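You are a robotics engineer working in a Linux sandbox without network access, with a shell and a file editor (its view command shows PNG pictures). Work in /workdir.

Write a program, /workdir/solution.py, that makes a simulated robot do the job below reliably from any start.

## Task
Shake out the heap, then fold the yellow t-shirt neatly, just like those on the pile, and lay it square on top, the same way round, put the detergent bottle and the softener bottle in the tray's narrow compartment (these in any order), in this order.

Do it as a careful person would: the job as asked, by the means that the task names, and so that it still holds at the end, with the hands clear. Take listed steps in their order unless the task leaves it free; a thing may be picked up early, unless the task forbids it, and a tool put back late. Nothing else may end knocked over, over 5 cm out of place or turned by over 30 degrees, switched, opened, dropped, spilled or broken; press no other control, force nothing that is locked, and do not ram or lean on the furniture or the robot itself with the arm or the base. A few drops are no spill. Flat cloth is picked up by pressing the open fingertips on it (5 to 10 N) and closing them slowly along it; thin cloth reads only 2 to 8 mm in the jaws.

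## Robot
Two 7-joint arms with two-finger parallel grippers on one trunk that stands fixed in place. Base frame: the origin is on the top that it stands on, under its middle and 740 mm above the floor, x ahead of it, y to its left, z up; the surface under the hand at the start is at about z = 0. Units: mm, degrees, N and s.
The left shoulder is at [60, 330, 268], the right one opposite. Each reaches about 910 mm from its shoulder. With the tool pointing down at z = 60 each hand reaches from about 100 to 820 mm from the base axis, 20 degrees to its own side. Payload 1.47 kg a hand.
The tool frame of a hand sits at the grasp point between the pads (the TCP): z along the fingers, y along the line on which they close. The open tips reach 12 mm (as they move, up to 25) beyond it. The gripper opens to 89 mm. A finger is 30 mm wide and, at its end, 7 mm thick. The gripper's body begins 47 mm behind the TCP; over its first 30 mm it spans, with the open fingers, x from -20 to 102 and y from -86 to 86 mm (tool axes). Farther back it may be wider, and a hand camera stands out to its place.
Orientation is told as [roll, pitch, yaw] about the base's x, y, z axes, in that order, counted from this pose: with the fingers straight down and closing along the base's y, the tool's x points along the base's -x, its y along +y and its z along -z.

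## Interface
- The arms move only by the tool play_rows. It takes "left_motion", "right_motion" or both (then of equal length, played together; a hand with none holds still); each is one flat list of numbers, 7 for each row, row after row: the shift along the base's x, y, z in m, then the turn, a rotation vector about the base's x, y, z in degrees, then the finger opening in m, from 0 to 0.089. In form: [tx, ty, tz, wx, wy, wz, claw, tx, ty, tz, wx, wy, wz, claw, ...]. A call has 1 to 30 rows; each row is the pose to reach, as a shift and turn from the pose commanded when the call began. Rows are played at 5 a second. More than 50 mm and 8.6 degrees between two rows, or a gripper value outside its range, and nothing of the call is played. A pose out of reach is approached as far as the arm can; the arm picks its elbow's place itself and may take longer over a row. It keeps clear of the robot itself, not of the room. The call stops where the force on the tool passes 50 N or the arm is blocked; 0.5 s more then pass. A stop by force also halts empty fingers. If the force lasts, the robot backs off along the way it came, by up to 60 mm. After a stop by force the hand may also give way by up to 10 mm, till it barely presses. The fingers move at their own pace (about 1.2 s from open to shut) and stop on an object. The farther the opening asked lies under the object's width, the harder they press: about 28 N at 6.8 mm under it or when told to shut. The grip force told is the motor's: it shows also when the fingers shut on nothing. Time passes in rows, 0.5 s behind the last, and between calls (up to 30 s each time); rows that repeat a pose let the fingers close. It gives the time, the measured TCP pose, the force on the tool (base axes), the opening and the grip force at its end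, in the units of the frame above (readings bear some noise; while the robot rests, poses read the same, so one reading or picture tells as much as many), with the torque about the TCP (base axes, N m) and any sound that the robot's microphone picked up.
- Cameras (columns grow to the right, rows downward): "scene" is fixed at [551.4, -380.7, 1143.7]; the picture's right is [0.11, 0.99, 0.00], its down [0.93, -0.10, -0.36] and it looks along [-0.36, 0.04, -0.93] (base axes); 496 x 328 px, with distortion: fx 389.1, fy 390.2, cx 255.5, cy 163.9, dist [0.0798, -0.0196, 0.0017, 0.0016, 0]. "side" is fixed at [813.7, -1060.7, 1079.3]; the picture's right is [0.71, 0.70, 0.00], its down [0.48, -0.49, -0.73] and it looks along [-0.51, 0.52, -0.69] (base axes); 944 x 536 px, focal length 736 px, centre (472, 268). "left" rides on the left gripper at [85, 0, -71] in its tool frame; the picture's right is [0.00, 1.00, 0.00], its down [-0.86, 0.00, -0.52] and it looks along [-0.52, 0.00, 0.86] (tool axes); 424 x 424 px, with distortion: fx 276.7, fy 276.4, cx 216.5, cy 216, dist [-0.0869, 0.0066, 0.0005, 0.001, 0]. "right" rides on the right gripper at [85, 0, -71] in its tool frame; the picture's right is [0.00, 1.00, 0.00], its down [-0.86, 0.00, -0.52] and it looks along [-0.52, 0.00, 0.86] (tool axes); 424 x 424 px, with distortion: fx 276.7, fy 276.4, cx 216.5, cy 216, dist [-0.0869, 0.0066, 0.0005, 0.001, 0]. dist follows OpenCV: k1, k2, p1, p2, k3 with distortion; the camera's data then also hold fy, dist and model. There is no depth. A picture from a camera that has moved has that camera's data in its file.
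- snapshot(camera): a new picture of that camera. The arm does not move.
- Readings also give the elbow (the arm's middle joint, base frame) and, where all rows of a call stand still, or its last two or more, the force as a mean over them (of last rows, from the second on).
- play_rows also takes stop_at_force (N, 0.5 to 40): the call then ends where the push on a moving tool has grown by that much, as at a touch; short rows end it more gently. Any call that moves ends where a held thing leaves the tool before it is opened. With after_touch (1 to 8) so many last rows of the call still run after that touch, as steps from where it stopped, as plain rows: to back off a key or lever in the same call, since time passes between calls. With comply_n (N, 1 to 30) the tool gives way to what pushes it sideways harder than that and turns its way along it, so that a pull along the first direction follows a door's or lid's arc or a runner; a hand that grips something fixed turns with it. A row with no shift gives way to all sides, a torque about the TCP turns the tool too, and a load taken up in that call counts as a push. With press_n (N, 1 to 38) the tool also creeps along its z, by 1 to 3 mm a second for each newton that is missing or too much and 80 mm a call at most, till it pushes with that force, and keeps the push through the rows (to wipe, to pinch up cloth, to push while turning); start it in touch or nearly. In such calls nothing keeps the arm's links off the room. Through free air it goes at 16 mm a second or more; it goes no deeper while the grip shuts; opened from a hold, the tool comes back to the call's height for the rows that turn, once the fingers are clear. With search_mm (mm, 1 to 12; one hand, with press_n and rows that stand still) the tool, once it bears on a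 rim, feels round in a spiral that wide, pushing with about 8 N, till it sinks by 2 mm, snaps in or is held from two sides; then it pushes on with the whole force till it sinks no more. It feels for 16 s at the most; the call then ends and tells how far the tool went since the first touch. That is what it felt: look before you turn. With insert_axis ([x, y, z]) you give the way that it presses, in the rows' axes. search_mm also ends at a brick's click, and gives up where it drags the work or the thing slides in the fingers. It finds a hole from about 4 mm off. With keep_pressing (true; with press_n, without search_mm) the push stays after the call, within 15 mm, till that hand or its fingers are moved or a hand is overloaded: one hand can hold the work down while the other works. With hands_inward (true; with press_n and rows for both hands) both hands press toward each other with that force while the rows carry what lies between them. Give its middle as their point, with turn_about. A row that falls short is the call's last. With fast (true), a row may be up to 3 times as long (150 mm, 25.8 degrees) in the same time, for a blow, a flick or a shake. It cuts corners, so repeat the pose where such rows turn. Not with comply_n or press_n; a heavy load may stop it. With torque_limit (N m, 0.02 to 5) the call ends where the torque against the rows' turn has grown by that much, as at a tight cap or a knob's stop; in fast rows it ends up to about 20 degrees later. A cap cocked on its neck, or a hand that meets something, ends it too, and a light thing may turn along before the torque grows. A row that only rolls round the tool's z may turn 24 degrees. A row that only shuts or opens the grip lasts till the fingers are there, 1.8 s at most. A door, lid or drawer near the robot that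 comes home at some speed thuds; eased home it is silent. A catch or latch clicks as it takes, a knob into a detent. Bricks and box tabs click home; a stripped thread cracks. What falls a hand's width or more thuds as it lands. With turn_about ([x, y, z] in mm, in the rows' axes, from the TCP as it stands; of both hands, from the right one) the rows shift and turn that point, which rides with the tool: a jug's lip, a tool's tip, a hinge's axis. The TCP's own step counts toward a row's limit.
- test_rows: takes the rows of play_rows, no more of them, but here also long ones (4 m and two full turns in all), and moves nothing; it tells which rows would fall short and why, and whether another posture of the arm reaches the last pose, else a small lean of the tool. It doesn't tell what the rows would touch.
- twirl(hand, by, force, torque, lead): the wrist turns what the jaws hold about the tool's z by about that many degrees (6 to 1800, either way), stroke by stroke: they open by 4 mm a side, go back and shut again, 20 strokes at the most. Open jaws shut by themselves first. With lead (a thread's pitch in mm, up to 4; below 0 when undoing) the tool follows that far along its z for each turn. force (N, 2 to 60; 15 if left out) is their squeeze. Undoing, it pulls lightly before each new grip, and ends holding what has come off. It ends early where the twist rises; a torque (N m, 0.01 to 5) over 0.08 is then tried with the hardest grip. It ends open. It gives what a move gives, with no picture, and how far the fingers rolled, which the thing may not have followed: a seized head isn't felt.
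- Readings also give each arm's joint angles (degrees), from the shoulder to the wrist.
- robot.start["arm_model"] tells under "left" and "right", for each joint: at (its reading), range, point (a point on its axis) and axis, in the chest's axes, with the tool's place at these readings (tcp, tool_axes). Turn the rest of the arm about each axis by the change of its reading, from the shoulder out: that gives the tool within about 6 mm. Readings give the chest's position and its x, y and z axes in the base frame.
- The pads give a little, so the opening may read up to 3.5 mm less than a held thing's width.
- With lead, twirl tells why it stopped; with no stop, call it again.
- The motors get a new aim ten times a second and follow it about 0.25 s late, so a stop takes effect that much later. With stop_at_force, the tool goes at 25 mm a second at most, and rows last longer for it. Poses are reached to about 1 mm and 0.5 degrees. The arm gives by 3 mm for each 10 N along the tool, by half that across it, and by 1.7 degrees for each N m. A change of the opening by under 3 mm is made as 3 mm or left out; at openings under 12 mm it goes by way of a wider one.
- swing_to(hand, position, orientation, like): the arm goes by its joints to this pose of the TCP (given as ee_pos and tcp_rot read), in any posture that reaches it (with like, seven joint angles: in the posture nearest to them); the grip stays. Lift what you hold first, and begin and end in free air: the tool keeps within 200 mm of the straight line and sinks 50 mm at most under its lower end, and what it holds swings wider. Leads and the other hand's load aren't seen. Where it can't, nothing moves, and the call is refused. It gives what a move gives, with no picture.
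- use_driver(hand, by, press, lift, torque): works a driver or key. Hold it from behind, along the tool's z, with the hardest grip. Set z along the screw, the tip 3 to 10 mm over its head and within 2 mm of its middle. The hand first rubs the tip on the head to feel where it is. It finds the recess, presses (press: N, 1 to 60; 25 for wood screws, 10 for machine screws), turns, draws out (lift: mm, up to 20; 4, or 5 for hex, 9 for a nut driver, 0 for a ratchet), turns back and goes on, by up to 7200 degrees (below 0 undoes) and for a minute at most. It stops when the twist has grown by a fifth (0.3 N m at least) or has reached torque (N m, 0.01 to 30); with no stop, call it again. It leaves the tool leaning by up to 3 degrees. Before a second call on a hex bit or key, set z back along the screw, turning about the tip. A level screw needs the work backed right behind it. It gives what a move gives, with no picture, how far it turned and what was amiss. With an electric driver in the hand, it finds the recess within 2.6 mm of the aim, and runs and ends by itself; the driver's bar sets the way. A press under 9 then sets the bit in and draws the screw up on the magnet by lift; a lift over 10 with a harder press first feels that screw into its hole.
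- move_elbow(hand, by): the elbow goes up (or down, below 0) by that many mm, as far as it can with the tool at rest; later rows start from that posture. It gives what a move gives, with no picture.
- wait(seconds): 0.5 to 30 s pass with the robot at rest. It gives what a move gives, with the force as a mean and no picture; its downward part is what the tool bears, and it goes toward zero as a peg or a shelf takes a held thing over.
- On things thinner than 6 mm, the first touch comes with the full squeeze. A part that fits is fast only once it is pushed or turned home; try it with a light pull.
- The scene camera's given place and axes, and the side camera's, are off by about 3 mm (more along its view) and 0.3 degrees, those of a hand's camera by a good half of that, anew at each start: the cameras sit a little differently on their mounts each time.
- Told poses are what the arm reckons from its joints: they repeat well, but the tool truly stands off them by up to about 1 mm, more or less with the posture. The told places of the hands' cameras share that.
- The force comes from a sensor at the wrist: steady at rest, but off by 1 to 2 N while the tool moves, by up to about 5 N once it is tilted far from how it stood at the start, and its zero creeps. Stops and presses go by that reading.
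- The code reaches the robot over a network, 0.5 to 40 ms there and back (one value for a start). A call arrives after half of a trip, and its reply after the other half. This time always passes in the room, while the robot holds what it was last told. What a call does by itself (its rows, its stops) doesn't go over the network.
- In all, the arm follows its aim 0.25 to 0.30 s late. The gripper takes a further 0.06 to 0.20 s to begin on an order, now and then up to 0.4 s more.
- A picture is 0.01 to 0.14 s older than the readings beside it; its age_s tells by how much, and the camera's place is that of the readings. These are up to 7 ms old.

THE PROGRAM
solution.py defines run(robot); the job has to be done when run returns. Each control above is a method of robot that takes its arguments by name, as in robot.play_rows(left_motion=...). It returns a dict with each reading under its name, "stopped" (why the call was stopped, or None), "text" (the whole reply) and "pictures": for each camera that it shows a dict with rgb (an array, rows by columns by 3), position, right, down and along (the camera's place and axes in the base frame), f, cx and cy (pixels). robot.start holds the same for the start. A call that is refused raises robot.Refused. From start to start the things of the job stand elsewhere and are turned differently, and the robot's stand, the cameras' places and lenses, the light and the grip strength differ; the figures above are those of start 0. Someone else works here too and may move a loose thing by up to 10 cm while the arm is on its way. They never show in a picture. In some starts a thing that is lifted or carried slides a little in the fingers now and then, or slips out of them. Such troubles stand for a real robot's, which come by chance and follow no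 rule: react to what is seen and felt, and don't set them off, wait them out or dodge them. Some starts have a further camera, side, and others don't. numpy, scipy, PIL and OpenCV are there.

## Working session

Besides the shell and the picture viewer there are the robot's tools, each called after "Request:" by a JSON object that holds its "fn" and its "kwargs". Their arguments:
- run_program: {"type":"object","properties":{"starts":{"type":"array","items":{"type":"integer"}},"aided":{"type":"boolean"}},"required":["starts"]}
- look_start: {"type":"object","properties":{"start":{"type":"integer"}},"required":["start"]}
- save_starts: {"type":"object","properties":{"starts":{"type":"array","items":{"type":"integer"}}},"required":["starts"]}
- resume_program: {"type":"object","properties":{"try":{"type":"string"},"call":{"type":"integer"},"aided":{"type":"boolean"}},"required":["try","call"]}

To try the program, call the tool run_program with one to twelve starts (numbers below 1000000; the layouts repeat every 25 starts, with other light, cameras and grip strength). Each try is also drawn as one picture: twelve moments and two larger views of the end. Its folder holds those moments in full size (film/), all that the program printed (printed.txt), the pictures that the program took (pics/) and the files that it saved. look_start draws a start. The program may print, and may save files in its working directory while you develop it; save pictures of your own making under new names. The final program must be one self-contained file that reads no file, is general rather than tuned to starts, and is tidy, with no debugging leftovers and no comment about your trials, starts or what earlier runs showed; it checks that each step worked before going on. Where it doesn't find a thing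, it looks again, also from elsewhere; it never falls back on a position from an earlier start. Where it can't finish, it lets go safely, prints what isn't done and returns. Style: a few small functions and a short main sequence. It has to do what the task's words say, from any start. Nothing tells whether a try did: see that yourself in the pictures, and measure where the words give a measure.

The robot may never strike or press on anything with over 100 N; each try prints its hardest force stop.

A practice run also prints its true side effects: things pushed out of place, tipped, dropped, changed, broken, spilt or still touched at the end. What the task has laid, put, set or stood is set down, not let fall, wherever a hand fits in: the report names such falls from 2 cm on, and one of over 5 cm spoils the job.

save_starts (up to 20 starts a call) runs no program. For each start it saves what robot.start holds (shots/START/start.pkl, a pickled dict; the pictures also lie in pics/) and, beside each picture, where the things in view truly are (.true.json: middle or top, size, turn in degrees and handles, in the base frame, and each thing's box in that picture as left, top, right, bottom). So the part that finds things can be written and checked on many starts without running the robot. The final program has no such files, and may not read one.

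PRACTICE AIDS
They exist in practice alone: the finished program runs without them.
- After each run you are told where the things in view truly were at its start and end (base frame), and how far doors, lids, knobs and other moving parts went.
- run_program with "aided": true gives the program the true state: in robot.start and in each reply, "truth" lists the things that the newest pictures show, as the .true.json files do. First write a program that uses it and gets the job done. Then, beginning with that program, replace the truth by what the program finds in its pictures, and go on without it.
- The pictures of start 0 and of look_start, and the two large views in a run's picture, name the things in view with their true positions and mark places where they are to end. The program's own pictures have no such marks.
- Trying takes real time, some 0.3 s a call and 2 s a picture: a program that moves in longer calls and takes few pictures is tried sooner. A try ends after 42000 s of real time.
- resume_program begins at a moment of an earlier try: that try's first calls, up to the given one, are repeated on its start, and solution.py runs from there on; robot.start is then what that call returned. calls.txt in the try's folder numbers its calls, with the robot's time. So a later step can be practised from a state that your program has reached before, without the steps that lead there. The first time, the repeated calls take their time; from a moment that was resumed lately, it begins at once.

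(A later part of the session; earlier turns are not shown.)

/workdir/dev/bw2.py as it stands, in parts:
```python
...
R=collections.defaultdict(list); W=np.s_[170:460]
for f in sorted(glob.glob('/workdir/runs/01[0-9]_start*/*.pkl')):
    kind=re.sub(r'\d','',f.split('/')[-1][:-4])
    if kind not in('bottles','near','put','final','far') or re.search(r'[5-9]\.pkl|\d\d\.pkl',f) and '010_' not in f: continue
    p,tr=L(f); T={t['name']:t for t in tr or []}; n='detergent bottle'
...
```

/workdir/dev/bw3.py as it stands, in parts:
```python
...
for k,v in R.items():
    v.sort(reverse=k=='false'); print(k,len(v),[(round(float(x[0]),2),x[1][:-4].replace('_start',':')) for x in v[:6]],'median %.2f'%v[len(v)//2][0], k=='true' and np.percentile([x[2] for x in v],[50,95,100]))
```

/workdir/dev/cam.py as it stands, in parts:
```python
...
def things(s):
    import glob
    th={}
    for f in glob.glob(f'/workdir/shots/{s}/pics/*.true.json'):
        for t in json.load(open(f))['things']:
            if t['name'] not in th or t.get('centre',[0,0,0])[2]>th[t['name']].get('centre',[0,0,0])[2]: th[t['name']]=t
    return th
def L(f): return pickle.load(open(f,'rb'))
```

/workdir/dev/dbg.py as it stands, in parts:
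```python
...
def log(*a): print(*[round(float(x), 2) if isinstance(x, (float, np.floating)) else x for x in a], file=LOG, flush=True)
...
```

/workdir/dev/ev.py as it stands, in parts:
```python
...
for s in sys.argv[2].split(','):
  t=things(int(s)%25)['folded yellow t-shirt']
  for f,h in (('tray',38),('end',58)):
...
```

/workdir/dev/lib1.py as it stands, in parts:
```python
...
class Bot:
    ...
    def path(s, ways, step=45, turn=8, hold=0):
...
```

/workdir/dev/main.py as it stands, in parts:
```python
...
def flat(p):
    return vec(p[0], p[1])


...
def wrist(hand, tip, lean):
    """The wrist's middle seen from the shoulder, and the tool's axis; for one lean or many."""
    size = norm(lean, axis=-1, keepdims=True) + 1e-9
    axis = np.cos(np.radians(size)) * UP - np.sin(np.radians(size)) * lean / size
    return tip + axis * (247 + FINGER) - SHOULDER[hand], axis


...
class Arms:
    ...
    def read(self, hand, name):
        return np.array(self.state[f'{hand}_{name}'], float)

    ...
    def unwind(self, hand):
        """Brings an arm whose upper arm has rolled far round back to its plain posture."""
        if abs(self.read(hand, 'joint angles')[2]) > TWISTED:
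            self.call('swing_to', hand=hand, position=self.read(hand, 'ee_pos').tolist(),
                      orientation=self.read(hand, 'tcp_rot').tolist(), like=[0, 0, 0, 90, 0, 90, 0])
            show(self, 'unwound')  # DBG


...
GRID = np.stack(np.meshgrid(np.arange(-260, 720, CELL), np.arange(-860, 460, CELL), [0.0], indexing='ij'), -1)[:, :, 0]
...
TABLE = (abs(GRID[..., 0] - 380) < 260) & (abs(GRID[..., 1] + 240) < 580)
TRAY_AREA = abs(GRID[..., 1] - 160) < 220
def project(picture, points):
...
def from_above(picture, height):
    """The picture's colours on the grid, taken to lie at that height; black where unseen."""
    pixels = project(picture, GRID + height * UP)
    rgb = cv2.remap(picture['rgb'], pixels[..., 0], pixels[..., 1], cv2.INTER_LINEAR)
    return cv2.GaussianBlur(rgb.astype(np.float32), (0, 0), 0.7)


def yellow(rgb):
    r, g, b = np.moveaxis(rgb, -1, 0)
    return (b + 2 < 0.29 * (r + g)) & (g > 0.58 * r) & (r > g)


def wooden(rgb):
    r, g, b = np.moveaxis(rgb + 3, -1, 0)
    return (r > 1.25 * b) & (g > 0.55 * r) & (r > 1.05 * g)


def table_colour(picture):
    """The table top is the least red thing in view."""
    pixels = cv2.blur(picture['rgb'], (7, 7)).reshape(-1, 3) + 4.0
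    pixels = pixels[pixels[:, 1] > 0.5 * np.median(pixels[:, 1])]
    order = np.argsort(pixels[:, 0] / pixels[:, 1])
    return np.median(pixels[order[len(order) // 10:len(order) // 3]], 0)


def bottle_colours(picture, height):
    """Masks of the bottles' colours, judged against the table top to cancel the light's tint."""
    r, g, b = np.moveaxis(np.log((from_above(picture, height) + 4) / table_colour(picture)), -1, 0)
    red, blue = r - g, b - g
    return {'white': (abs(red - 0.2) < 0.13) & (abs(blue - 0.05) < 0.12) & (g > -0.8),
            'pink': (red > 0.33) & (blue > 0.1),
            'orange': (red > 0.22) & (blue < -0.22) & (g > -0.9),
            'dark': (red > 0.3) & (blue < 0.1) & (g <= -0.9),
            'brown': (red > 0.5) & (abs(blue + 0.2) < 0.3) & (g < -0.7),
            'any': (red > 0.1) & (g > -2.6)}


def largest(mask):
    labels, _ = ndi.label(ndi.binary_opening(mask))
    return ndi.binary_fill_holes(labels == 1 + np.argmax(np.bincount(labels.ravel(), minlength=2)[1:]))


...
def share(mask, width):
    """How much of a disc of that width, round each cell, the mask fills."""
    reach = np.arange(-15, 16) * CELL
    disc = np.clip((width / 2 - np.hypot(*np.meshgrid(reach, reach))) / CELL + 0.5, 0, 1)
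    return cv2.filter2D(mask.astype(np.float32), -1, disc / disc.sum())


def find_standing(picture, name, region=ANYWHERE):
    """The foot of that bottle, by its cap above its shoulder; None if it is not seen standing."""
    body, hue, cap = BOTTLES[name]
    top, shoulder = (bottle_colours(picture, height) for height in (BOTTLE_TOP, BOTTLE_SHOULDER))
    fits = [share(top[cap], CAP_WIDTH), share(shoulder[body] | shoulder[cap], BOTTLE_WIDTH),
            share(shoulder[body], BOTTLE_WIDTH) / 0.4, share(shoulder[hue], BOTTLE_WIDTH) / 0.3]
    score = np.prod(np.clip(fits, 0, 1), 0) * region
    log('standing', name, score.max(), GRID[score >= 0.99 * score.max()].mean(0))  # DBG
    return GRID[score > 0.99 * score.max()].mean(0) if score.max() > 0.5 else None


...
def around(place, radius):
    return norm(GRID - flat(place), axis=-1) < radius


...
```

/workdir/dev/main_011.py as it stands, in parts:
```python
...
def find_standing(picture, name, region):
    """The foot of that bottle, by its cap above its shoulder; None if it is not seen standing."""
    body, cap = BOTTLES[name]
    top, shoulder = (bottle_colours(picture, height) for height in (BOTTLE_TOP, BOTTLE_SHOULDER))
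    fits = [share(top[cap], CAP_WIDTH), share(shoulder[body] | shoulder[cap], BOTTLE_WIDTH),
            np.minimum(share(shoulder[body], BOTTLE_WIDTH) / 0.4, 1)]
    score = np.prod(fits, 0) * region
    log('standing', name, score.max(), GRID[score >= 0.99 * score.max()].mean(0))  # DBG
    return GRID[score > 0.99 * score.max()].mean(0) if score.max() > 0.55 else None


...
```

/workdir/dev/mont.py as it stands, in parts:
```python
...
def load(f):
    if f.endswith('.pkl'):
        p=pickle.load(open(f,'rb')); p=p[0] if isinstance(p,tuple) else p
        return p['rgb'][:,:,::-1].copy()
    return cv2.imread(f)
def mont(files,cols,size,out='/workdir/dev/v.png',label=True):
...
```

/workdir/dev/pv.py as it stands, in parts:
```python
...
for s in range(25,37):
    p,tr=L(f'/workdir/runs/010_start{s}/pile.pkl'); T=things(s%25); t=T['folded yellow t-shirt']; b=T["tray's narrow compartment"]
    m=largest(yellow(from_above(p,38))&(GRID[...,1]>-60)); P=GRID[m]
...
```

```bash
cd /workdir/dev; S=57,87,88,89,90,91,92,93,94,95,96,97; for s in ${S//,/ }; do echo == $s; grep -E "^(CHECK|hem|halve|stack|STOP)" ../runs/013_start$s/log.txt | cut -c1-170; done; python3 endv.py 013 end $S 4 380; grep -n -A14 -m2 "FAILED" ../runs/013_start91/log.txt | cut -c1-200
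```

```text
== 57
hem 0.65 [ 438. -292.    0.] 170.0
hem 0.94 [ 500. -294.    0.] 176.0
halve 0.98 [ 220. -246.    0.] -2.0 [ 445. -250.    0.] 320.36 [141.1 -12.1   0. ]
stack 0.92 [ 276.2 -233.     0. ] -1.0 229.99 -6.96 325.92
CHECK [-10.9   2.1  -2.5   9.3] print [-13.2 -15. ]
STOP 92 stopped in row 5 (right hand): the force on the tool changed by as much as was asked; the commanded pose now lies on the row's line, as far along as the tool got
STOP 109 stopped in row 5 (right hand): the force on the tool changed by as much as was asked; the commanded pose now lies on the row's line, as far along as the tool got
== 87
hem 0.97 [ 478. -268.    0.] 174.0
halve 0.98 [ 212. -248.    0.] 0.0 [ 437. -254.    0.] 320.0 [146.   -6.3   0. ]
stack 0.95 [ 277.2 -240.7    0. ] -0.0 228.79 0.73 320.0
CHECK [-8.3 -6.4 -1.7  5. ] print [-4.2 -0.9]
STOP 77 stopped in row 1 (right hand): the held thing left the tool; the commanded pose is now the measured one
STOP 94 stopped in row 5 (right hand): the force on the tool changed by as much as was asked; the commanded pose now lies on the row's line, as far along as the tool got
STOP 111 stopped in row 5 (right hand): the force on the tool changed by as much as was asked; the commanded pose now lies on the row's line, as far along as the tool got
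== 88
hem 0.97 [ 476. -264.    0.] 180.0
halve 0.97 [ 224. -250.    0.] 2.0 [ 449.3 -254.1    0. ] 312.58 [140.4 -11.4   0. ]
stack 0.94 [ 272.2 -237.9    0. ] -0.0 229.75 -4.06 312.0
CHECK [-8.  0.  0. 10.] print [-7.7 -6.9]
STOP 77 stopped in row 5 (right hand): the force on the tool changed by as much as was asked; the commanded pose now lies on the row's line, as far along as the tool got
STOP 94 stopped in row 5 (right hand): the force on the tool changed by as much as was asked; the commanded pose now lies on the row's line, as far along as the tool got
== 89
hem 0.95 [ 480. -274.    0.] 180.0
halve 0.96 [ 222. -238.    0.] 0.0 [ 447. -250.    0.] 312.0 [138.3 -16.8   0. ]
stack 0.97 [ 270.7 -239.1    0. ] -0.0 231.33 1.07 314.0
CHECK [-11.7  -3.4   0.3   2.3] print [-15.   -6.6]
STOP 80 stopped in row 5 (right hand): the force on the tool changed by as much as was asked; the commanded pose now lies on the row's line, as far along as the tool got
STOP 97 stopped in row 5 (right hand): the force on the tool changed by as much as was asked; the commanded pose now lies on the row's line, as far along as the tool got
== 90
hem 0.97 [ 470. -268.    0.] -178.0
halve 0.98 [ 210. -252.    0.] 2.0 [ 435.2 -254.     0. ] 320.36 [147.3  -6.5   0. ]
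stack 0.93 [ 281.4 -240.5    0. ] -0.0 226.61 -1.51 318.0
CHECK [-4.3 -4.9 -1.  -3.3] print [-1.7 -4.4]
STOP 79 stopped in row 5 (right hand): the force on the tool changed by as much as was asked; the commanded pose now lies on the row's line, as far along as the tool got
STOP 96 stopped in row 5 (right hand): the force on the tool changed by as much as was asked; the commanded pose now lies on the row's line, as far along as the tool got
== 91
hem 0.66 [ 452. -290.    0.] 172.0
hem 0.94 [ 494. -292.    0.] 176.0
halve 0.97 [ 218. -252.    0.] 0.0 [ 443. -253.    0.] 318.0 [146.2  -8.6   0. ]
stack 0.95 [ 269.  -235.8    0. ] -0.0 235.03 -4.18 320.0
CHECK [-7.5  1.  -1.7 -1.9] print [-8.6  0.1]
STOP 89 stopped in row 5 (right hand): the held thing left the tool; the commanded pose is now the measured one
== 92
hem 0.89 [ 474. -264.    0.] 180.0
halve 0.96 [ 214. -246.    0.] 0.0 [ 439.  -250.5    0. ] 311.0 [147.  -11.4   0. ]
stack 0.97 [ 275.9 -237.     0. ] -0.0 228.13 -1.04 317.0
CHECK [-6.4 -2.  -0.8 -1.3] print [-4.2 -6.1]
STOP 79 stopped in row 5 (right hand): the force on the tool changed by as much as was asked; the commanded pose now lies on the row's line, as far along as the tool got
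STOP 96 stopped in row 5 (right hand): the force on the tool changed by as much as was asked; the commanded pose now lies on the row's line, as far along as the tool got
== 93
hem 0.96 [ 480. -270.    0.] -178.0
halve 0.98 [ 222. -248.    0.] 0.0 [ 447. -255.    0.] 318.0 [142.9 -11.6   0. ]
stack 0.93 [ 274.8 -235.7    0. ] -0.0 229.21 -2.3 326.0
CHECK [-8.  -4.9  0.7 -2. ] print [-9.2 -3.4]
STOP 75 stopped in row 13 (right hand): the held thing left the tool; the commanded pose is now the measured one
STOP 90 stopped in row 5 (right hand): the force on the tool changed by as much as was asked; the commanded pose now lies on the row's line, as far along as the tool got
STOP 101 stopped in row 1 (right hand): the held thing left the tool; the commanded pose is now the measured one
STOP 112 stopped in row 8 (right hand): the held thing left the tool; the commanded pose is now the measured one
STOP 123 stopped in row 10 (right hand): the held thing left the tool; the commanded pose is now the measured one
STOP 139 stopped in row 5 (right hand): the force on the tool changed by as much as was asked; the commanded pose now lies on the row's line, as far along as the tool got
== 94
hem 0.97 [ 478. -272.    0.] 178.0
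halve 0.97 [ 220. -256.    0.] 2.0 [ 445.2 -258.     0. ] 316.37 [143.9  -9.    0. ]
stack 0.88 [ 275.9 -232.2    0. ] -2.0 230.3 -1.76 314.3
CHECK [-6.9 -0.9  5.2  9. ] print [-1.2 -7.5]
STOP 75 stopped in row 25 (right hand): the held thing left the tool; the commanded pose is now the measured one
STOP 92 stopped in row 5 (right hand): the force on the tool changed by as much as was asked; the commanded pose now lies on the row's line, as far along as the tool got
STOP 109 stopped in row 5 (right hand): the force on the tool changed by as much as was asked; the commanded pose now lies on the row's line, as far along as the tool got
== 95
hem 0.96 [ 472. -280.    0.] 180.0
halve 0.98 [ 218. -238.    0.] 0.0 [ 443. -248.    0.] 316.0 [140.2 -17.    0. ]
stack 0.95 [ 275.7 -231.4    0. ] -1.0 230.48 -6.54 320.09
CHECK [-7.1 -2.5  0.7  9.7] print [ -7.1 -12.6]
STOP 79 stopped in row 5 (right hand): the force on the tool changed by as much as was asked; the commanded pose now lies on the row's line, as far along as the tool got
STOP 96 stopped in row 5 (right hand): the force on the tool changed by as much as was asked; the commanded pose now lies on the row's line, as far along as the tool got
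== 96
hem 0.94 [ 486. -266.    0.] 180.0
halve 0.98 [ 222. -240.    0.] 0.0 [ 447. -250.    0.] 316.0 [142.  -13.6   0. ]
stack 0.96 [ 273.9 -233.1    0. ] -2.0 230.38 -2.9 314.51
CHECK [-9.3 -1.   4.4  1.7] print [-11.9  -6.3]
STOP 78 stopped in row 5 (right hand): the force on the tool changed by as much as was asked; the commanded pose now lies on the row's line, as far along as the tool got
STOP 90 stopped in row 13 (right hand): the held thing left the tool; the commanded pose is now the measured one
STOP 106 stopped in row 4 (right hand): the force on the tool changed by as much as was asked; the commanded pose now lies on the row's line, as far along as the tool got
== 97
hem 0.96 [ 484. -266.    0.] 180.0
halve 0.98 [ 218. -244.    0.] 0.0 [ 443. -252.    0.] 316.0 [143.6 -13.4   0. ]
stack 0.96 [ 277.6 -238.5    0. ] -0.0 226.39 -1.46 319.0
CHECK [ 5.6  1.  -0.8  3.3] print [ 0.2 -3.8]
STOP 75 stopped in row 9 (right hand): the held thing left the tool; the commanded pose is now the measured one
STOP 85 stopped in row 19 (right hand): the held thing left the tool; the commanded pose is now the measured one
STOP 100 stopped in row 5 (right hand): the force on the tool changed by as much as was asked; the commanded pose now lies on the row's line, as far along as the tool got
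STOP 117 stopped in row 5 (right hand): the force on the tool changed by as much as was asked; the commanded pose now lies on the row's line, as far along as the tool got
91:FAILED stopped in row 5 (right hand): the held thing left the tool; the commanded pose is now the measured one
92-TIME failed 184.1 4034 call 89
93-   l [372. 478. 331.] 26 [0. 0.] F [-0.1 -0.3 -0.1] w 88.9 q [  8 -29 -24 120 -12  86  12]
94-   r [264.  44. 102.] 78 [-0. -1.] F [ 0.3  0.1 -0.2] w 40.3 q [-32 -38  88 131  45  60 -50]
95-TRUTH bottles [[400, 174, 47], [391, 205, 47], [458, 162, 62], [447, 222, 47], [367, 195, 47]] {'top_z': 87.0, 'lies_open': 0.26}
96-MOVED detergent bottle [ 300. -100.  100.] [291. -67.  64.] 0
97-PIC bottles2 call 93
98-standing softener bottle 0.99 [ 394.7 -628.7    0. ]
99-standing detergent bottle 0.0 [ 229. -201.    0.]
100-TRUTH bottles [[400, 174, 47], [391, 205, 47], [458, 162, 62], [447, 222, 47], [367, 195, 47]] {'top_z': 87.0, 'lies_open': 0.26}
101-PIC bottles3 call 94
102-standing detergent bottle 0.85 [292. -66.   0.]
103-TRUTH near [[400, 174, 47], [391, 205, 47], [458, 162, 62], [447, 222, 47], [367, 195, 47]] {'top_z': 87.0, 'lies_open': 0.26}
104-PIC near2 call 97
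105-standing detergent bottle 0.3 [292.7 -66.7   0. ]
106:FAILED it is no longer where it was
107-TIME failed 194.7 4051 call 97
108-   l [370. 480. 329.] 26 [0. 0.] F [ 0.  -0.7 -0.5] w 88.9 q [  7 -29 -25 121 -12  86  12]
109-   r [292. -65. 164.] 90 [-0. -0.] F [ 0.1  0.1 -0.1] w 82.1 q [-10 -34  53 142  30  64 -67]
110-TRUTH bottles [[400, 174, 47], [391, 205, 47], [458, 162, 62], [447, 222, 47], [367, 195, 47]] {'top_z': 87.0, 'lies_open': 0.26}
111-PIC bottles4 call 101
112-standing softener bottle 0.98 [ 395. -628.    0.]
113-standing detergent bottle 0.0 [ 229. -201.    0.]
114-TRUTH bottles [[400, 174, 47], [391, 205, 47], [458, 162, 62], [447, 222, 47], [367, 195, 47]] {'top_z': 87.0, 'lies_open': 0.26}
115-PIC bottles5 call 102
116-standing detergent bottle 0.88 [291. -66.   0.]
117-TRUTH near [[400, 174, 47], [391, 205, 47], [458, 162, 62], [447, 222, 47], [367, 195, 47]] {'top_z': 87.0, 'lies_open': 0.26}
118-PIC near3 call 105
119-standing detergent bottle 0.29 [293.3 -67.3   0. ]
120-FAILED it is no longer where it was
```

View /workdir/dev/v.png

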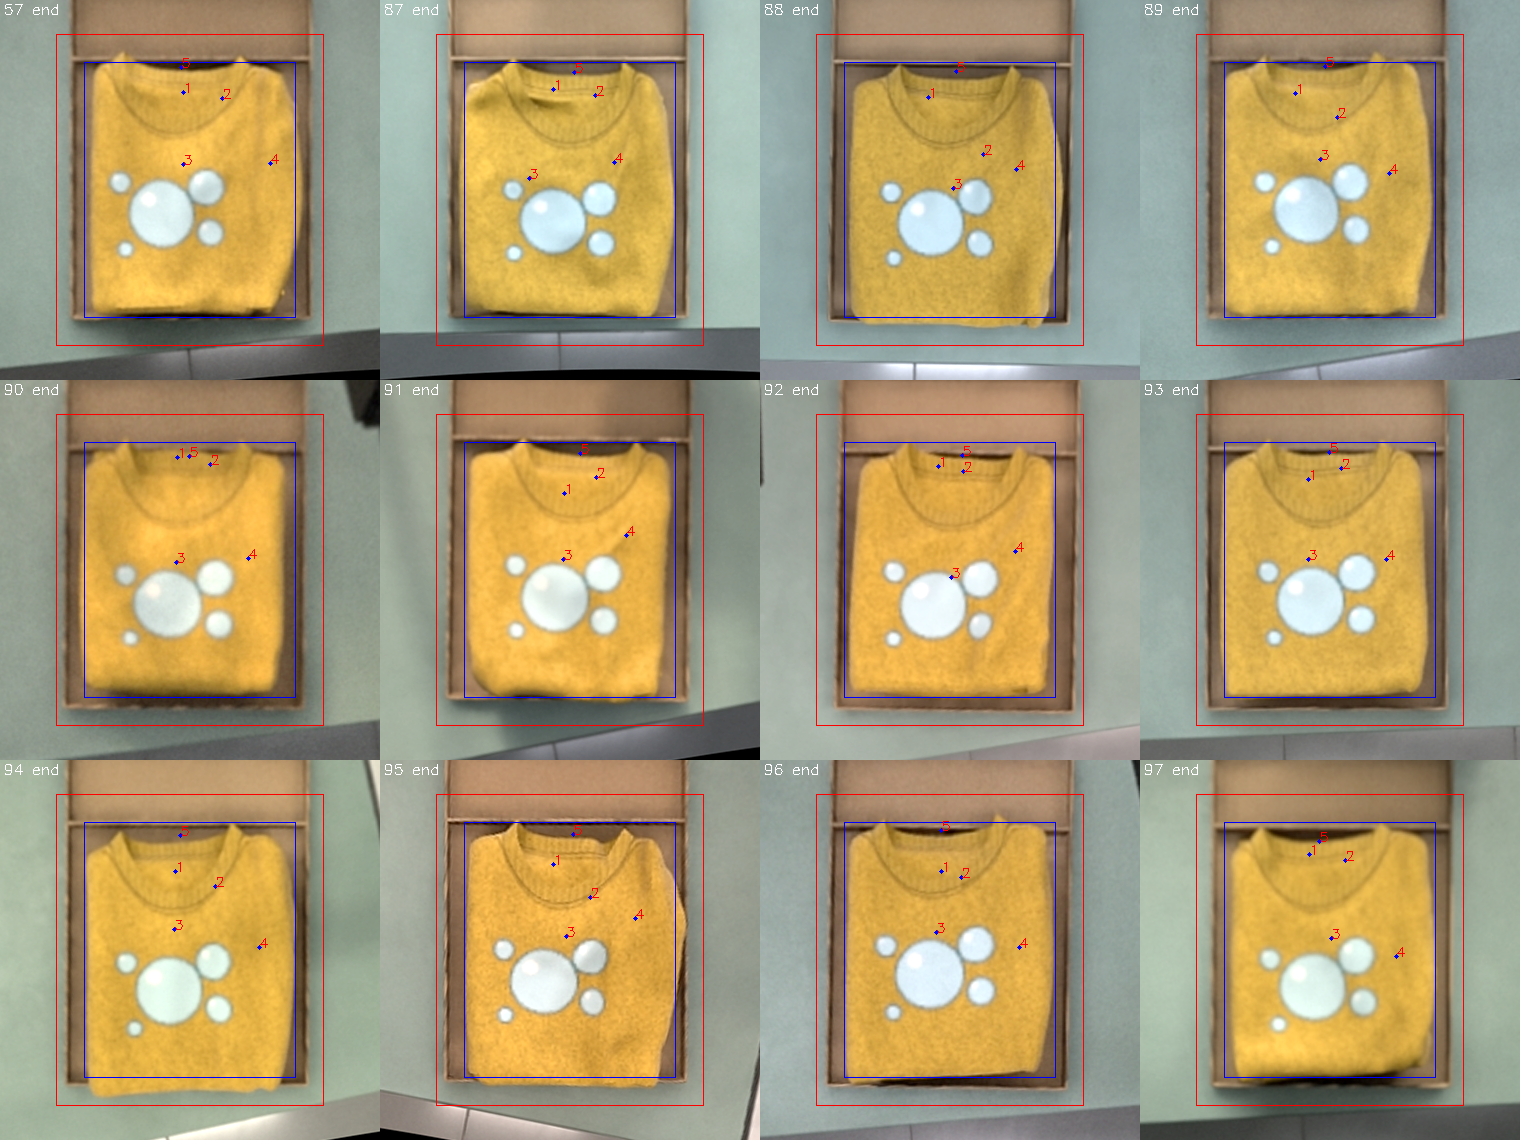

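```bash
cd /workdir/dev; cat > /tmp/q.py <<'EOF'
import sys; sys.path.insert(0,'/workdir/dev')
from cam import *
from mont import mont
LOG=[]
g={'log':lambda *a:LOG.append(a)}; exec(open('/workdir/dev/main.py').read(),g); globals().update({k:v for k,v in g.items() if k not in('project',)})
ims=[]
for f in ('013_start91/near','013_start91/near2','013_start91/bottles3'):
    p,tr=L(f'/workdir/runs/{f}.pkl'); c=flat(next(t['centre'] for t in tr if t['name']=='detergent bottle'))
    top,sh=(bottle_colours(p,h) for h in (127,88)); W=around(c,4)
    print(f,table_colour(p),[round(float(x[W].max()),2) for x in (share(top['orange'],25),share(sh['dark']|sh['orange'],48),share(sh['dark'],48),share(sh['brown'],48))])
    im=p['rgb'][:,:,::-1].copy(); ims.append(im)
    r,g_,b=np.moveaxis(np.log((from_above(p,88)+4)/table_colour(p)),-1,0); m=around(c,22)&~sh['orange']
    print(np.percentile((r-g_)[m],[10,50,90]),np.percentile((b-g_)[m],[10,50,90]),np.percentile(g_[m],[10,50,90]), np.median(from_above(p,88)[m],0))
mont(ims,3,424)
EOF
python3 /tmp/q.py; grep -h "^standing" ../runs/013_start*/log.txt | awk '{print $2,$4}' | sort | awk '{a[$1]=a[$1]" "$2} END{for(k in a)print k,a[k]}'
```

```text
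013_start91/near [78. 91. 85.] [0.99, 0.93, 0.57, 0.41]
[0.47503913 0.59516781 0.76600308] [-0.45821575 -0.11382    -0.02681954] [-1.87698479 -1.76424258 -1.06401375] [22.746244 11.589813  9.174358]
013_start91/near2 [ 89. 100.  91.] [1.0, 0.71, 0.22, 0.27]
[0.53570308 0.66324399 0.77372951] [-0.25540864 -0.19664989 -0.1530709 ] [-1.5245641  -0.70740166 -0.46033461] [79.727455 45.29233  32.199097]
013_start91/bottles3 [ 97. 106.  95.] [0.99, 0.89, 0.65, 0.51]
[0.43412108 0.59264734 0.76456749] [-0.63186938 -0.15081349 -0.0585501 ] [-2.1661392  -1.46185768 -0.94137659] [34.96739  20.571358 11.946325]
detergent  0.0 0.0 0.0 0.0 0.0 0.0 0.0 0.0 0.0 0.0 0.0 0.0 0.0 0.0 0.0 0.0 0.0 0.0 0.0 0.0 0.0 0.0 0.0 0.0 0.0 0.0 0.0 0.0 0.0 0.0 0.0 0.0 0.0 0.0 0.0 0.0 0.0 0.0 0.0 0.0 0.0 0.29 0.29 0.3 0.31 0.31 0.32 0.32 0.32 0.33 0.33 0.33 0.34 0.35 0.35 0.35 0.35 0.35 0.35 0.36 0.36 0.36 0.37 0.38 0.51 0.64 0.76 0.76 0.83 0.83 0.83 0.84 0.84 0.84 0.85 0.85 0.85 0.85 0.86 0.86 0.86 0.86 0.86 0.86 0.86 0.86 0.86 0.86 0.87 0.87 0.87 0.87 0.87 0.87 0.88 0.88 0.88 0.88 0.88 0.88 0.88 0.88 0.88 0.88 0.88 0.88 0.89 0.89 0.89 0.89 0.89 0.89 0.89 0.9 0.9 0.9 0.9 0.9 0.9 0.9 0.9 0.91 0.91 0.91 0.92 0.92 0.92 0.93 0.93 0.93 0.94 0.94 0.94 0.94 0.94 0.95 0.96 0.97 0.99 0.99 0.99 1.0 1.0 1.0 1.0 1.0 1.0
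softener  0.94 0.94 0.95 0.96 0.96 0.97 0.97 0.97 0.97 0.97 0.98 0.98 0.98 0.98 0.98 0.98 0.98 0.98 0.98 0.98 0.98 0.98 0.99 0.99 0.99 0.99 0.99 0.99 0.99 0.99 0.99 0.99 0.99 0.99 0.99 0.99 0.99 0.99 0.99 0.99 0.99 0.99 0.99 0.99 0.99 0.99 0.99 0.99 0.99 0.99 0.99 0.99 0.99 0.99 0.99 0.99 1.0 1.0 1.0 1.0 1.0 1.0 1.0 1.0 1.0 1.0 1.0 1.0 1.0 1.0 1.0 1.0 1.0 1.0 1.0 1.0 1.0 1.0 1.0 1.0 1.0
```

View /workdir/dev/v.png

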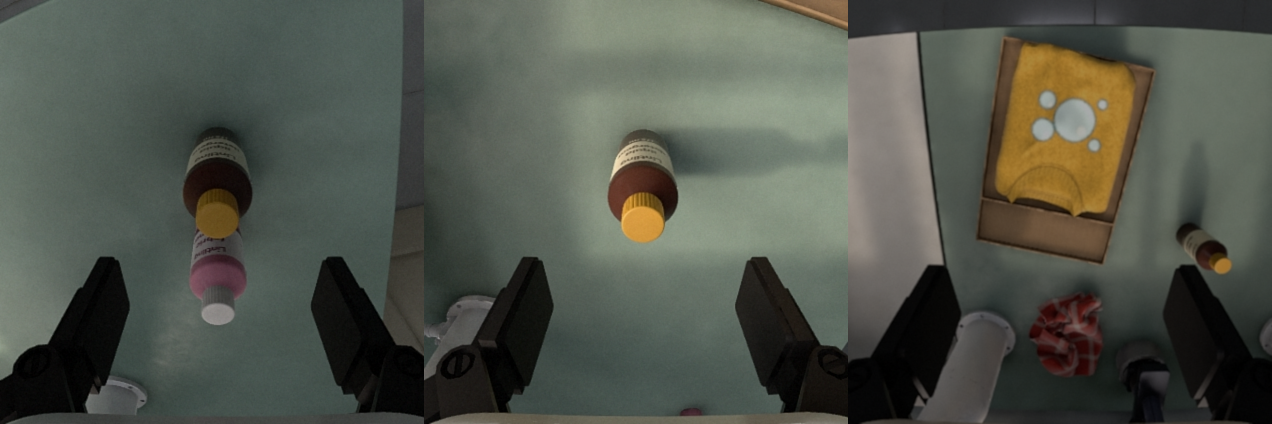

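```bash
cd /workdir/dev; cat > bs.py <<'EOF'
import sys,glob,re,collections,pickle
from cam import *
g={'log':lambda *a:0}; exec(open('main.py').read(),g); globals().update({k:v for k,v in g.items() if k not in('project',)})
W=np.s_[170:460]; D=[]
for f in sorted(glob.glob('/workdir/runs/01[0-9]_start*/*.pkl')):
    kind=re.sub(r'\d','',f.split('/')[-1][:-4])
    if kind not in('bottles','near','put','final','far') or re.search(r'[5-9]\.pkl|\d\d\.pkl',f) and '010_' not in f: continue
    D.append(f)
pickle.dump(D,open('/tmp/files.pkl','wb')); print(len(D))
S=collections.defaultdict(list)
for f in D:
    p,tr=L(f); T={t['name']:t for t in tr or []}; n='detergent bottle'
    F=lambda h:(lambda x:np.dstack([x[...,0]-x[...,1],x[...,2]-x[...,1],x[...,1]]))(np.log((from_above(p,h)+4)/table_colour(p)))
    if n in T and T[n]['centre'][2]<70:
        c=flat(T[n]['centre']); uv=project(p,c+[0,0,110])
        if 30<uv[0]<394 and 30<uv[1]<(250 if abs(uv[0]-212)>100 else 380):
            e=np.array(p['position']); capshadow=e+(c+[0,0,127]-e)*(e[2]-88)/(e[2]-127)
            d=GRID-c; a=flat(capshadow)-c; t=np.clip((d@a)/(a@a+1e-6),0,1)
            m=around(c,21)&(norm(d-t[...,None]*a,axis=-1)>17)
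            if m.sum()>10: S['shoulder'].append(np.median(F(88)[m],0))
            S['cap'].append(np.median(F(127)[around(c,8)],0))
    if "tray's narrow compartment" in T and 'put' in f or 'final' in f:
        x=F(10); rgb=from_above(p,10); m=wooden(rgb)&~yellow(rgb)&TRAY_AREA&(rgb[...,0]>40)
        m=ndi.binary_erosion(m,iterations=3)
        if m.sum()>500: S['tray'].append(np.median(x[m],0))
        m=ndi.binary_erosion(yellow(rgb),iterations=3)
        if m.sum()>500: S['shirt'].append(np.median(x[m],0))
import matplotlib; matplotlib.use('Agg'); import matplotlib.pyplot as plt
fig,ax=plt.subplots(1,2,figsize=(13,6))
for k,v in S.items():
    v=np.array(v); print(k,len(v),np.percentile(v,[0,5,50,95,100],axis=0).T.round(2).tolist()); ax[0].plot(v[:,0],v[:,1],'.',label=k); ax[1].plot(v[:,0],v[:,2],'.')
ax[0].legend(); ax[0].grid(); ax[1].grid(); plt.savefig('v.png',dpi=80)
EOF
python3 bs.py 2>&1 | tail
```

```text
392
Traceback (most recent call last):
  File "/workdir/dev/bs.py", line 28, in <module>
    import matplotlib; matplotlib.use('Agg'); import matplotlib.pyplot as plt
    ^^^^^^^^^^^^^^^^^
ModuleNotFoundError: No module named 'matplotlib'
```

```bash
cd /workdir/dev; python3 - <<'EOF'
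s=open('bs.py').read()
s=s[:s.index('import matplotlib')]+'''
im=np.full((600,1200,3),255,np.uint8)
for x in np.arange(0,1.01,.1):
    for o in (0,600): cv2.line(im,(o+int(x*550),0),(o+int(x*550),600),(220,220,220)); cv2.putText(im,'%.1f'%x,(o+int(x*550),595),0,.4,(0,0,0))
for y in np.arange(-2,.5,.2): cv2.line(im,(0,int((.5-y)*230)),(1200,int((.5-y)*230)),(220,220,220)); cv2.putText(im,'%.1f'%y,(0,int((.5-y)*230)),0,.4,(0,0,0))
for (k,v),col in zip(sorted(S.items()),((0,140,255),(0,200,200),(0,0,120),(255,0,0))):
    v=np.array(v); print(k,col,len(v),np.percentile(v,[0,5,50,95,100],axis=0).T.round(2).tolist())
    for r,b,g_ in v: cv2.circle(im,(int(r*550),int((.5-b)*230)),2,col,-1); cv2.circle(im,(600+int(r*550),int((.5-g_)*230)),2,col,-1)
cv2.imwrite('v.png',im)
'''
open('bs.py','w').write(s)
EOF
python3 bs.py
```

```text
392
cap (0, 140, 255) 293 [[0.16, 0.34, 0.38, 0.43, 0.47], [-1.06, -0.89, -0.62, -0.34, -0.22], [-0.23, -0.12, 0.11, 0.31, 0.49]]
shirt (0, 200, 200) 124 [[0.34, 0.35, 0.37, 0.39, 0.4], [-1.27, -1.1, -0.9, -0.77, -0.63], [-0.38, -0.09, 0.02, 0.15, 0.22]]
shoulder (0, 0, 120) 293 [[0.41, 0.54, 0.63, 0.72, 0.77], [-0.46, -0.25, -0.13, -0.07, -0.03], [-1.9, -1.71, -1.34, -1.06, -0.71]]
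tray (255, 0, 0) 124 [[0.3, 0.32, 0.33, 0.37, 0.42], [-0.25, -0.23, -0.2, -0.17, 0.03], [-0.75, -0.63, -0.44, -0.23, -0.13]]
```

View /workdir/dev/v.png

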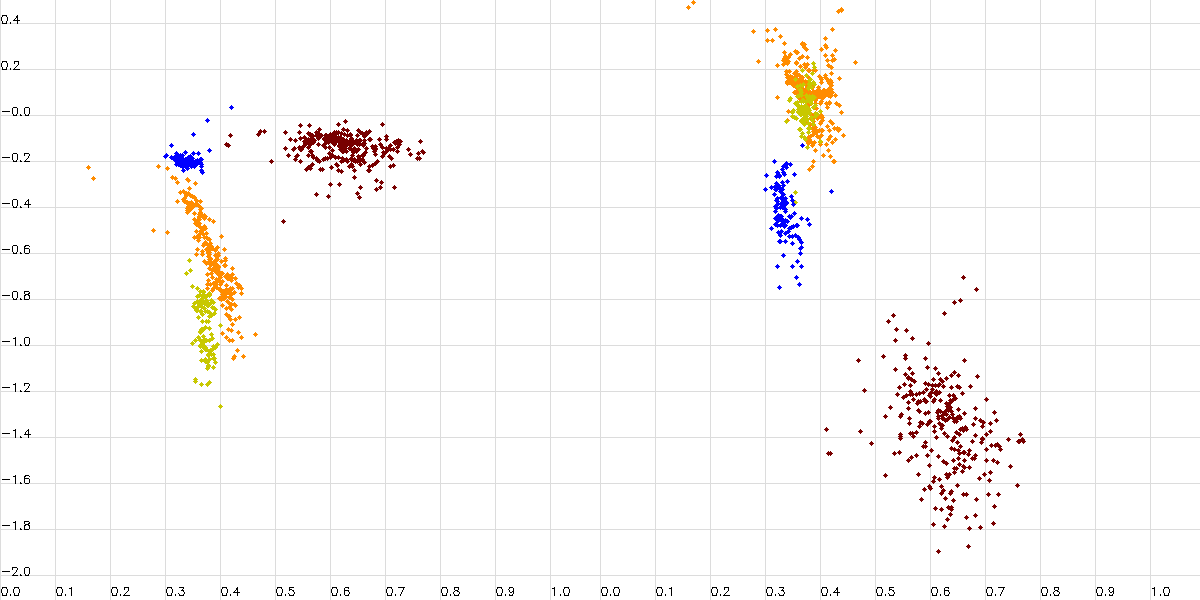

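```bash
cd /workdir/dev; cat > bw4.py <<'EOF'
import sys,glob,re,collections,pickle
from cam import *
g={'log':lambda *a:0}; exec(open('main.py').read(),g); globals().update({k:v for k,v in g.items() if k not in('project',)})
np.set_printoptions(precision=2,suppress=True,linewidth=220)
def feats(p,h):
    r,g_,b=np.moveaxis(np.log((from_above(p,h)+4)/table_colour(p)),-1,0); return r-g_,b-g_,g_
sh=share
R=collections.defaultdict(list); W=np.s_[170:460]
for f in pickle.load(open('/tmp/files.pkl','rb')):
    p,tr=L(f); T={t['name']:t for t in tr or []}; n='detergent bottle'
    A,B=[[x[W] for x in feats(p,h)] for h in (127,88)]
    near=np.zeros(A[0].shape,bool)
    if n in T: c=flat(T[n]['centre']); near=around(c,30)[W]
    V={}
    for on,org in {'o1':lambda F:(F[0]>.1)&(F[1]-.3*F[2]<-.22),'o2':lambda F:(F[0]>.1)&(F[1]-.3*F[2]<-.15)}.items():
        capt=sh(org(A),25)
        hue=abs(B[1]+.2)<.3
        loose=(B[0]+.25*np.clip(-B[2]-.3,0,.8)>.5)&hue
        for nm,m in {'r50':(B[0]>.5)&hue,'r47':(B[0]>.47)&hue}.items():
            V[on,nm,'4']=[capt,sh(loose|org(B),48),sh(loose,48)/.4,sh(m,48)/.3]
            V[on,nm,'3']=[capt,sh(m|org(B),48)/.9,sh(m,48)/.35]
    for k,fits in V.items():
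        s=np.prod(np.clip(fits,0,1),0)*TABLE[W]
        if n not in T or T[n]['centre'][2]<70: R[k,'false'].append(((s*~near).max(),f[14:]))
        if n in T and T[n]['centre'][2]<70:
            uv=project(p,c+[0,0,110])
            if 30<uv[0]<394 and 30<uv[1]<(250 if abs(uv[0]-212)>100 else 380):
                s=s*near; R[k,'true'].append((s.max(),f[14:],norm(GRID[W][s>=.99*s.max()].mean(0)-c)))
for k,v in R.items():
    v.sort(reverse=k[1]=='false'); print(k,len(v),[(round(float(x[0]),2),x[1][:-4].replace('_start',':')) for x in v[:5]],'median %.2f'%v[len(v)//2][0], k[1]=='true' and np.percentile([x[2] for x in v],[50,95,100]))
EOF
time python3 bw4.py
```

```text
(('o1', 'r50', '4'), 'false') 392 [(0.66, '013:96/put2'), (0.63, '011:56/put2'), (0.43, '011:59/put2'), (0.38, '011:53/put2'), (0.35, '011:59/put')] median 0.01 False
(('o1', 'r50', '4'), 'true') 293 [(0.75, '013:97/final'), (0.75, '010:31/far0'), (0.77, '013:94/put2'), (0.78, '013:97/bottles3'), (0.8, '012:64/near')] median 0.90 [2.24 5.04 7.07]
(('o1', 'r50', '3'), 'false') 392 [(0.48, '013:96/put2'), (0.46, '011:56/put2'), (0.26, '011:53/put2'), (0.24, '011:59/put2'), (0.23, '011:59/put')] median 0.01 False
(('o1', 'r50', '3'), 'true') 293 [(0.52, '010:31/near00'), (0.57, '013:94/put2'), (0.61, '010:31/far0'), (0.62, '010:26/near00'), (0.67, '010:31/bottles')] median 0.91 [2.24 5.   7.07]
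(('o1', 'r47', '4'), 'false') 392 [(0.96, '013:96/put2'), (0.9, '013:96/put'), (0.89, '011:56/put2'), (0.78, '011:53/put2'), (0.73, '011:59/put2')] median 0.01 False
(('o1', 'r47', '4'), 'true') 293 [(0.75, '013:97/final'), (0.78, '013:97/bottles3'), (0.8, '010:31/far0'), (0.8, '012:64/near'), (0.81, '010:28/near10')] median 0.90 [2.24 5.04 7.07]
(('o1', 'r47', '3'), 'false') 392 [(0.98, '013:96/put2'), (0.74, '011:56/put2'), (0.71, '013:96/put'), (0.59, '011:53/put2'), (0.5, '011:59/put2')] median 0.01 False
(('o1', 'r47', '3'), 'true') 293 [(0.61, '010:31/near00'), (0.74, '013:97/final'), (0.75, '010:26/near00'), (0.77, '010:31/far0'), (0.79, '013:94/put2')] median 0.93 [2.24 5.   7.  ]
(('o2', 'r50', '4'), 'false') 392 [(0.73, '011:56/put2'), (0.68, '013:96/put2'), (0.44, '011:59/put2'), (0.39, '011:53/put2'), (0.35, '011:59/put')] median 0.01 False
(('o2', 'r50', '4'), 'true') 293 [(0.78, '010:31/far0'), (0.79, '013:94/put2'), (0.82, '010:31/near00'), (0.82, '013:97/bottles3'), (0.82, '012:64/near')] median 0.92 [2.24 5.66 8.06]
(('o2', 'r50', '3'), 'false') 392 [(0.57, '011:56/put2'), (0.49, '013:96/put2'), (0.31, '012:71/near4'), (0.31, '012:71/near3'), (0.3, '012:71/near2')] median 0.01 False
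(('o2', 'r50', '3'), 'true') 293 [(0.53, '010:31/near00'), (0.6, '013:94/put2'), (0.65, '010:31/far0'), (0.65, '010:26/near00'), (0.7, '010:31/bottles')] median 0.93 [2.24 5.83 8.74]
(('o2', 'r47', '4'), 'false') 392 [(0.98, '013:96/put2'), (0.96, '011:56/put2'), (0.92, '013:96/put'), (0.79, '011:53/put2'), (0.75, '011:59/put2')] median 0.01 False
(('o2', 'r47', '4'), 'true') 293 [(0.82, '010:31/near00'), (0.82, '013:97/bottles3'), (0.82, '012:64/near'), (0.83, '011:52/near3'), (0.83, '010:31/far0')] median 0.92 [2.24 5.66 8.06]
(('o2', 'r47', '3'), 'false') 392 [(0.99, '013:96/put2'), (0.87, '011:56/put2'), (0.72, '013:96/put'), (0.62, '011:53/put2'), (0.51, '011:59/put2')] median 0.01 False
(('o2', 'r47', '3'), 'true') 293 [(0.61, '010:31/near00'), (0.77, '010:26/near00'), (0.81, '010:31/far0'), (0.81, '010:30/near00'), (0.81, '013:94/put2')] median 0.96 [2.24 5.35 8.78]
real	1m42.868s
user	1m38.530s
sys	0m4.146s
```

```bash
cd /workdir/dev; python3 - <<'EOF'
s=open('main.py').read()
old=s[s.index("    red, blue = r - g, b - g\n"):s.index("def largest(mask)")]
new='''    red, blue = r - g, b - g
    earthy = abs(blue + 0.2) < 0.3
    return {'white': (abs(red - 0.2) < 0.13) & (abs(blue - 0.05) < 0.12) & (g > -0.8),
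            'pink': (red > 0.33) & (blue > 0.1),
            'orange': (red > 0.1) & (blue < 0.3 * g - 0.22),
            'brown': earthy & (red > 0.5),
            'dark': earthy & (red > np.interp(g, [-1.1, -0.3], [0.3, 0.5]))}


'''
s=s.replace(old,new).replace("if score.max() > 0.5 else None","if score.max() > 0.55 else None")
open('main.py','w').write(s)
EOF
for s in 57 87 88 89 90 91 92 93 94 95 96 97; do grep "TRUTH end " ../runs/013_start$s/log.txt | sed 's/.*{/{/'; done; ls ../runs/013_start*/end_side.pkl
cat > sv.py <<'EOF'
import sys,os
from cam import *
from mont import mont
run=sys.argv[1]; ims=[]
for s in sys.argv[2].split(','):
    f=f'/workdir/runs/{run}_start{s}/end_side.pkl'
    if not os.path.exists(f): continue
    p,tr=L(f); c=things(int(s)%25)['folded yellow t-shirt']['centre']; u,v=project(p,np.array(c,float)+[0,0,20]).astype(int)
    im=p['rgb'][max(v-75,0):v+75,max(u-95,0):u+95,::-1]; im=cv2.resize(im,None,fx=2.6,fy=2.6,interpolation=cv2.INTER_CUBIC); im=np.clip(255*(im/np.percentile(im,99.5)),0,255).astype(np.uint8)
    cv2.putText(im,s,(3,14),0,0.5,(255,255,255),1); ims.append(im)
mont(ims,3,494)
EOF
python3 sv.py 013 57,87,88,89,90,91,92,93,94,95,96,97
```

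```text
{'top_z': 92.0, 'lies_open': 0.27}
{'top_z': 85.0, 'lies_open': 0.27}
{'top_z': 92.0, 'lies_open': 0.29}
{'top_z': 88.0, 'lies_open': 0.27}
{'top_z': 80.0, 'lies_open': 0.27}
{'top_z': 87.0, 'lies_open': 0.26}
{'top_z': 86.0, 'lies_open': 0.26}
{'top_z': 87.0, 'lies_open': 0.27}
{'top_z': 90.0, 'lies_open': 0.27}
{'top_z': 87.0, 'lies_open': 0.27}
{'top_z': 91.0, 'lies_open': 0.27}
{'top_z': 90.0, 'lies_open': 0.26}
../runs/013_start57/end_side.pkl
../runs/013_start87/end_side.pkl
../runs/013_start88/end_side.pkl
../runs/013_start89/end_side.pkl
../runs/013_start90/end_side.pkl
../runs/013_start91/end_side.pkl
../runs/013_start92/end_side.pkl
../runs/013_start93/end_side.pkl
../runs/013_start94/end_side.pkl
../runs/013_start95/end_side.pkl
../runs/013_start96/end_side.pkl
../runs/013_start97/end_side.pkl
```

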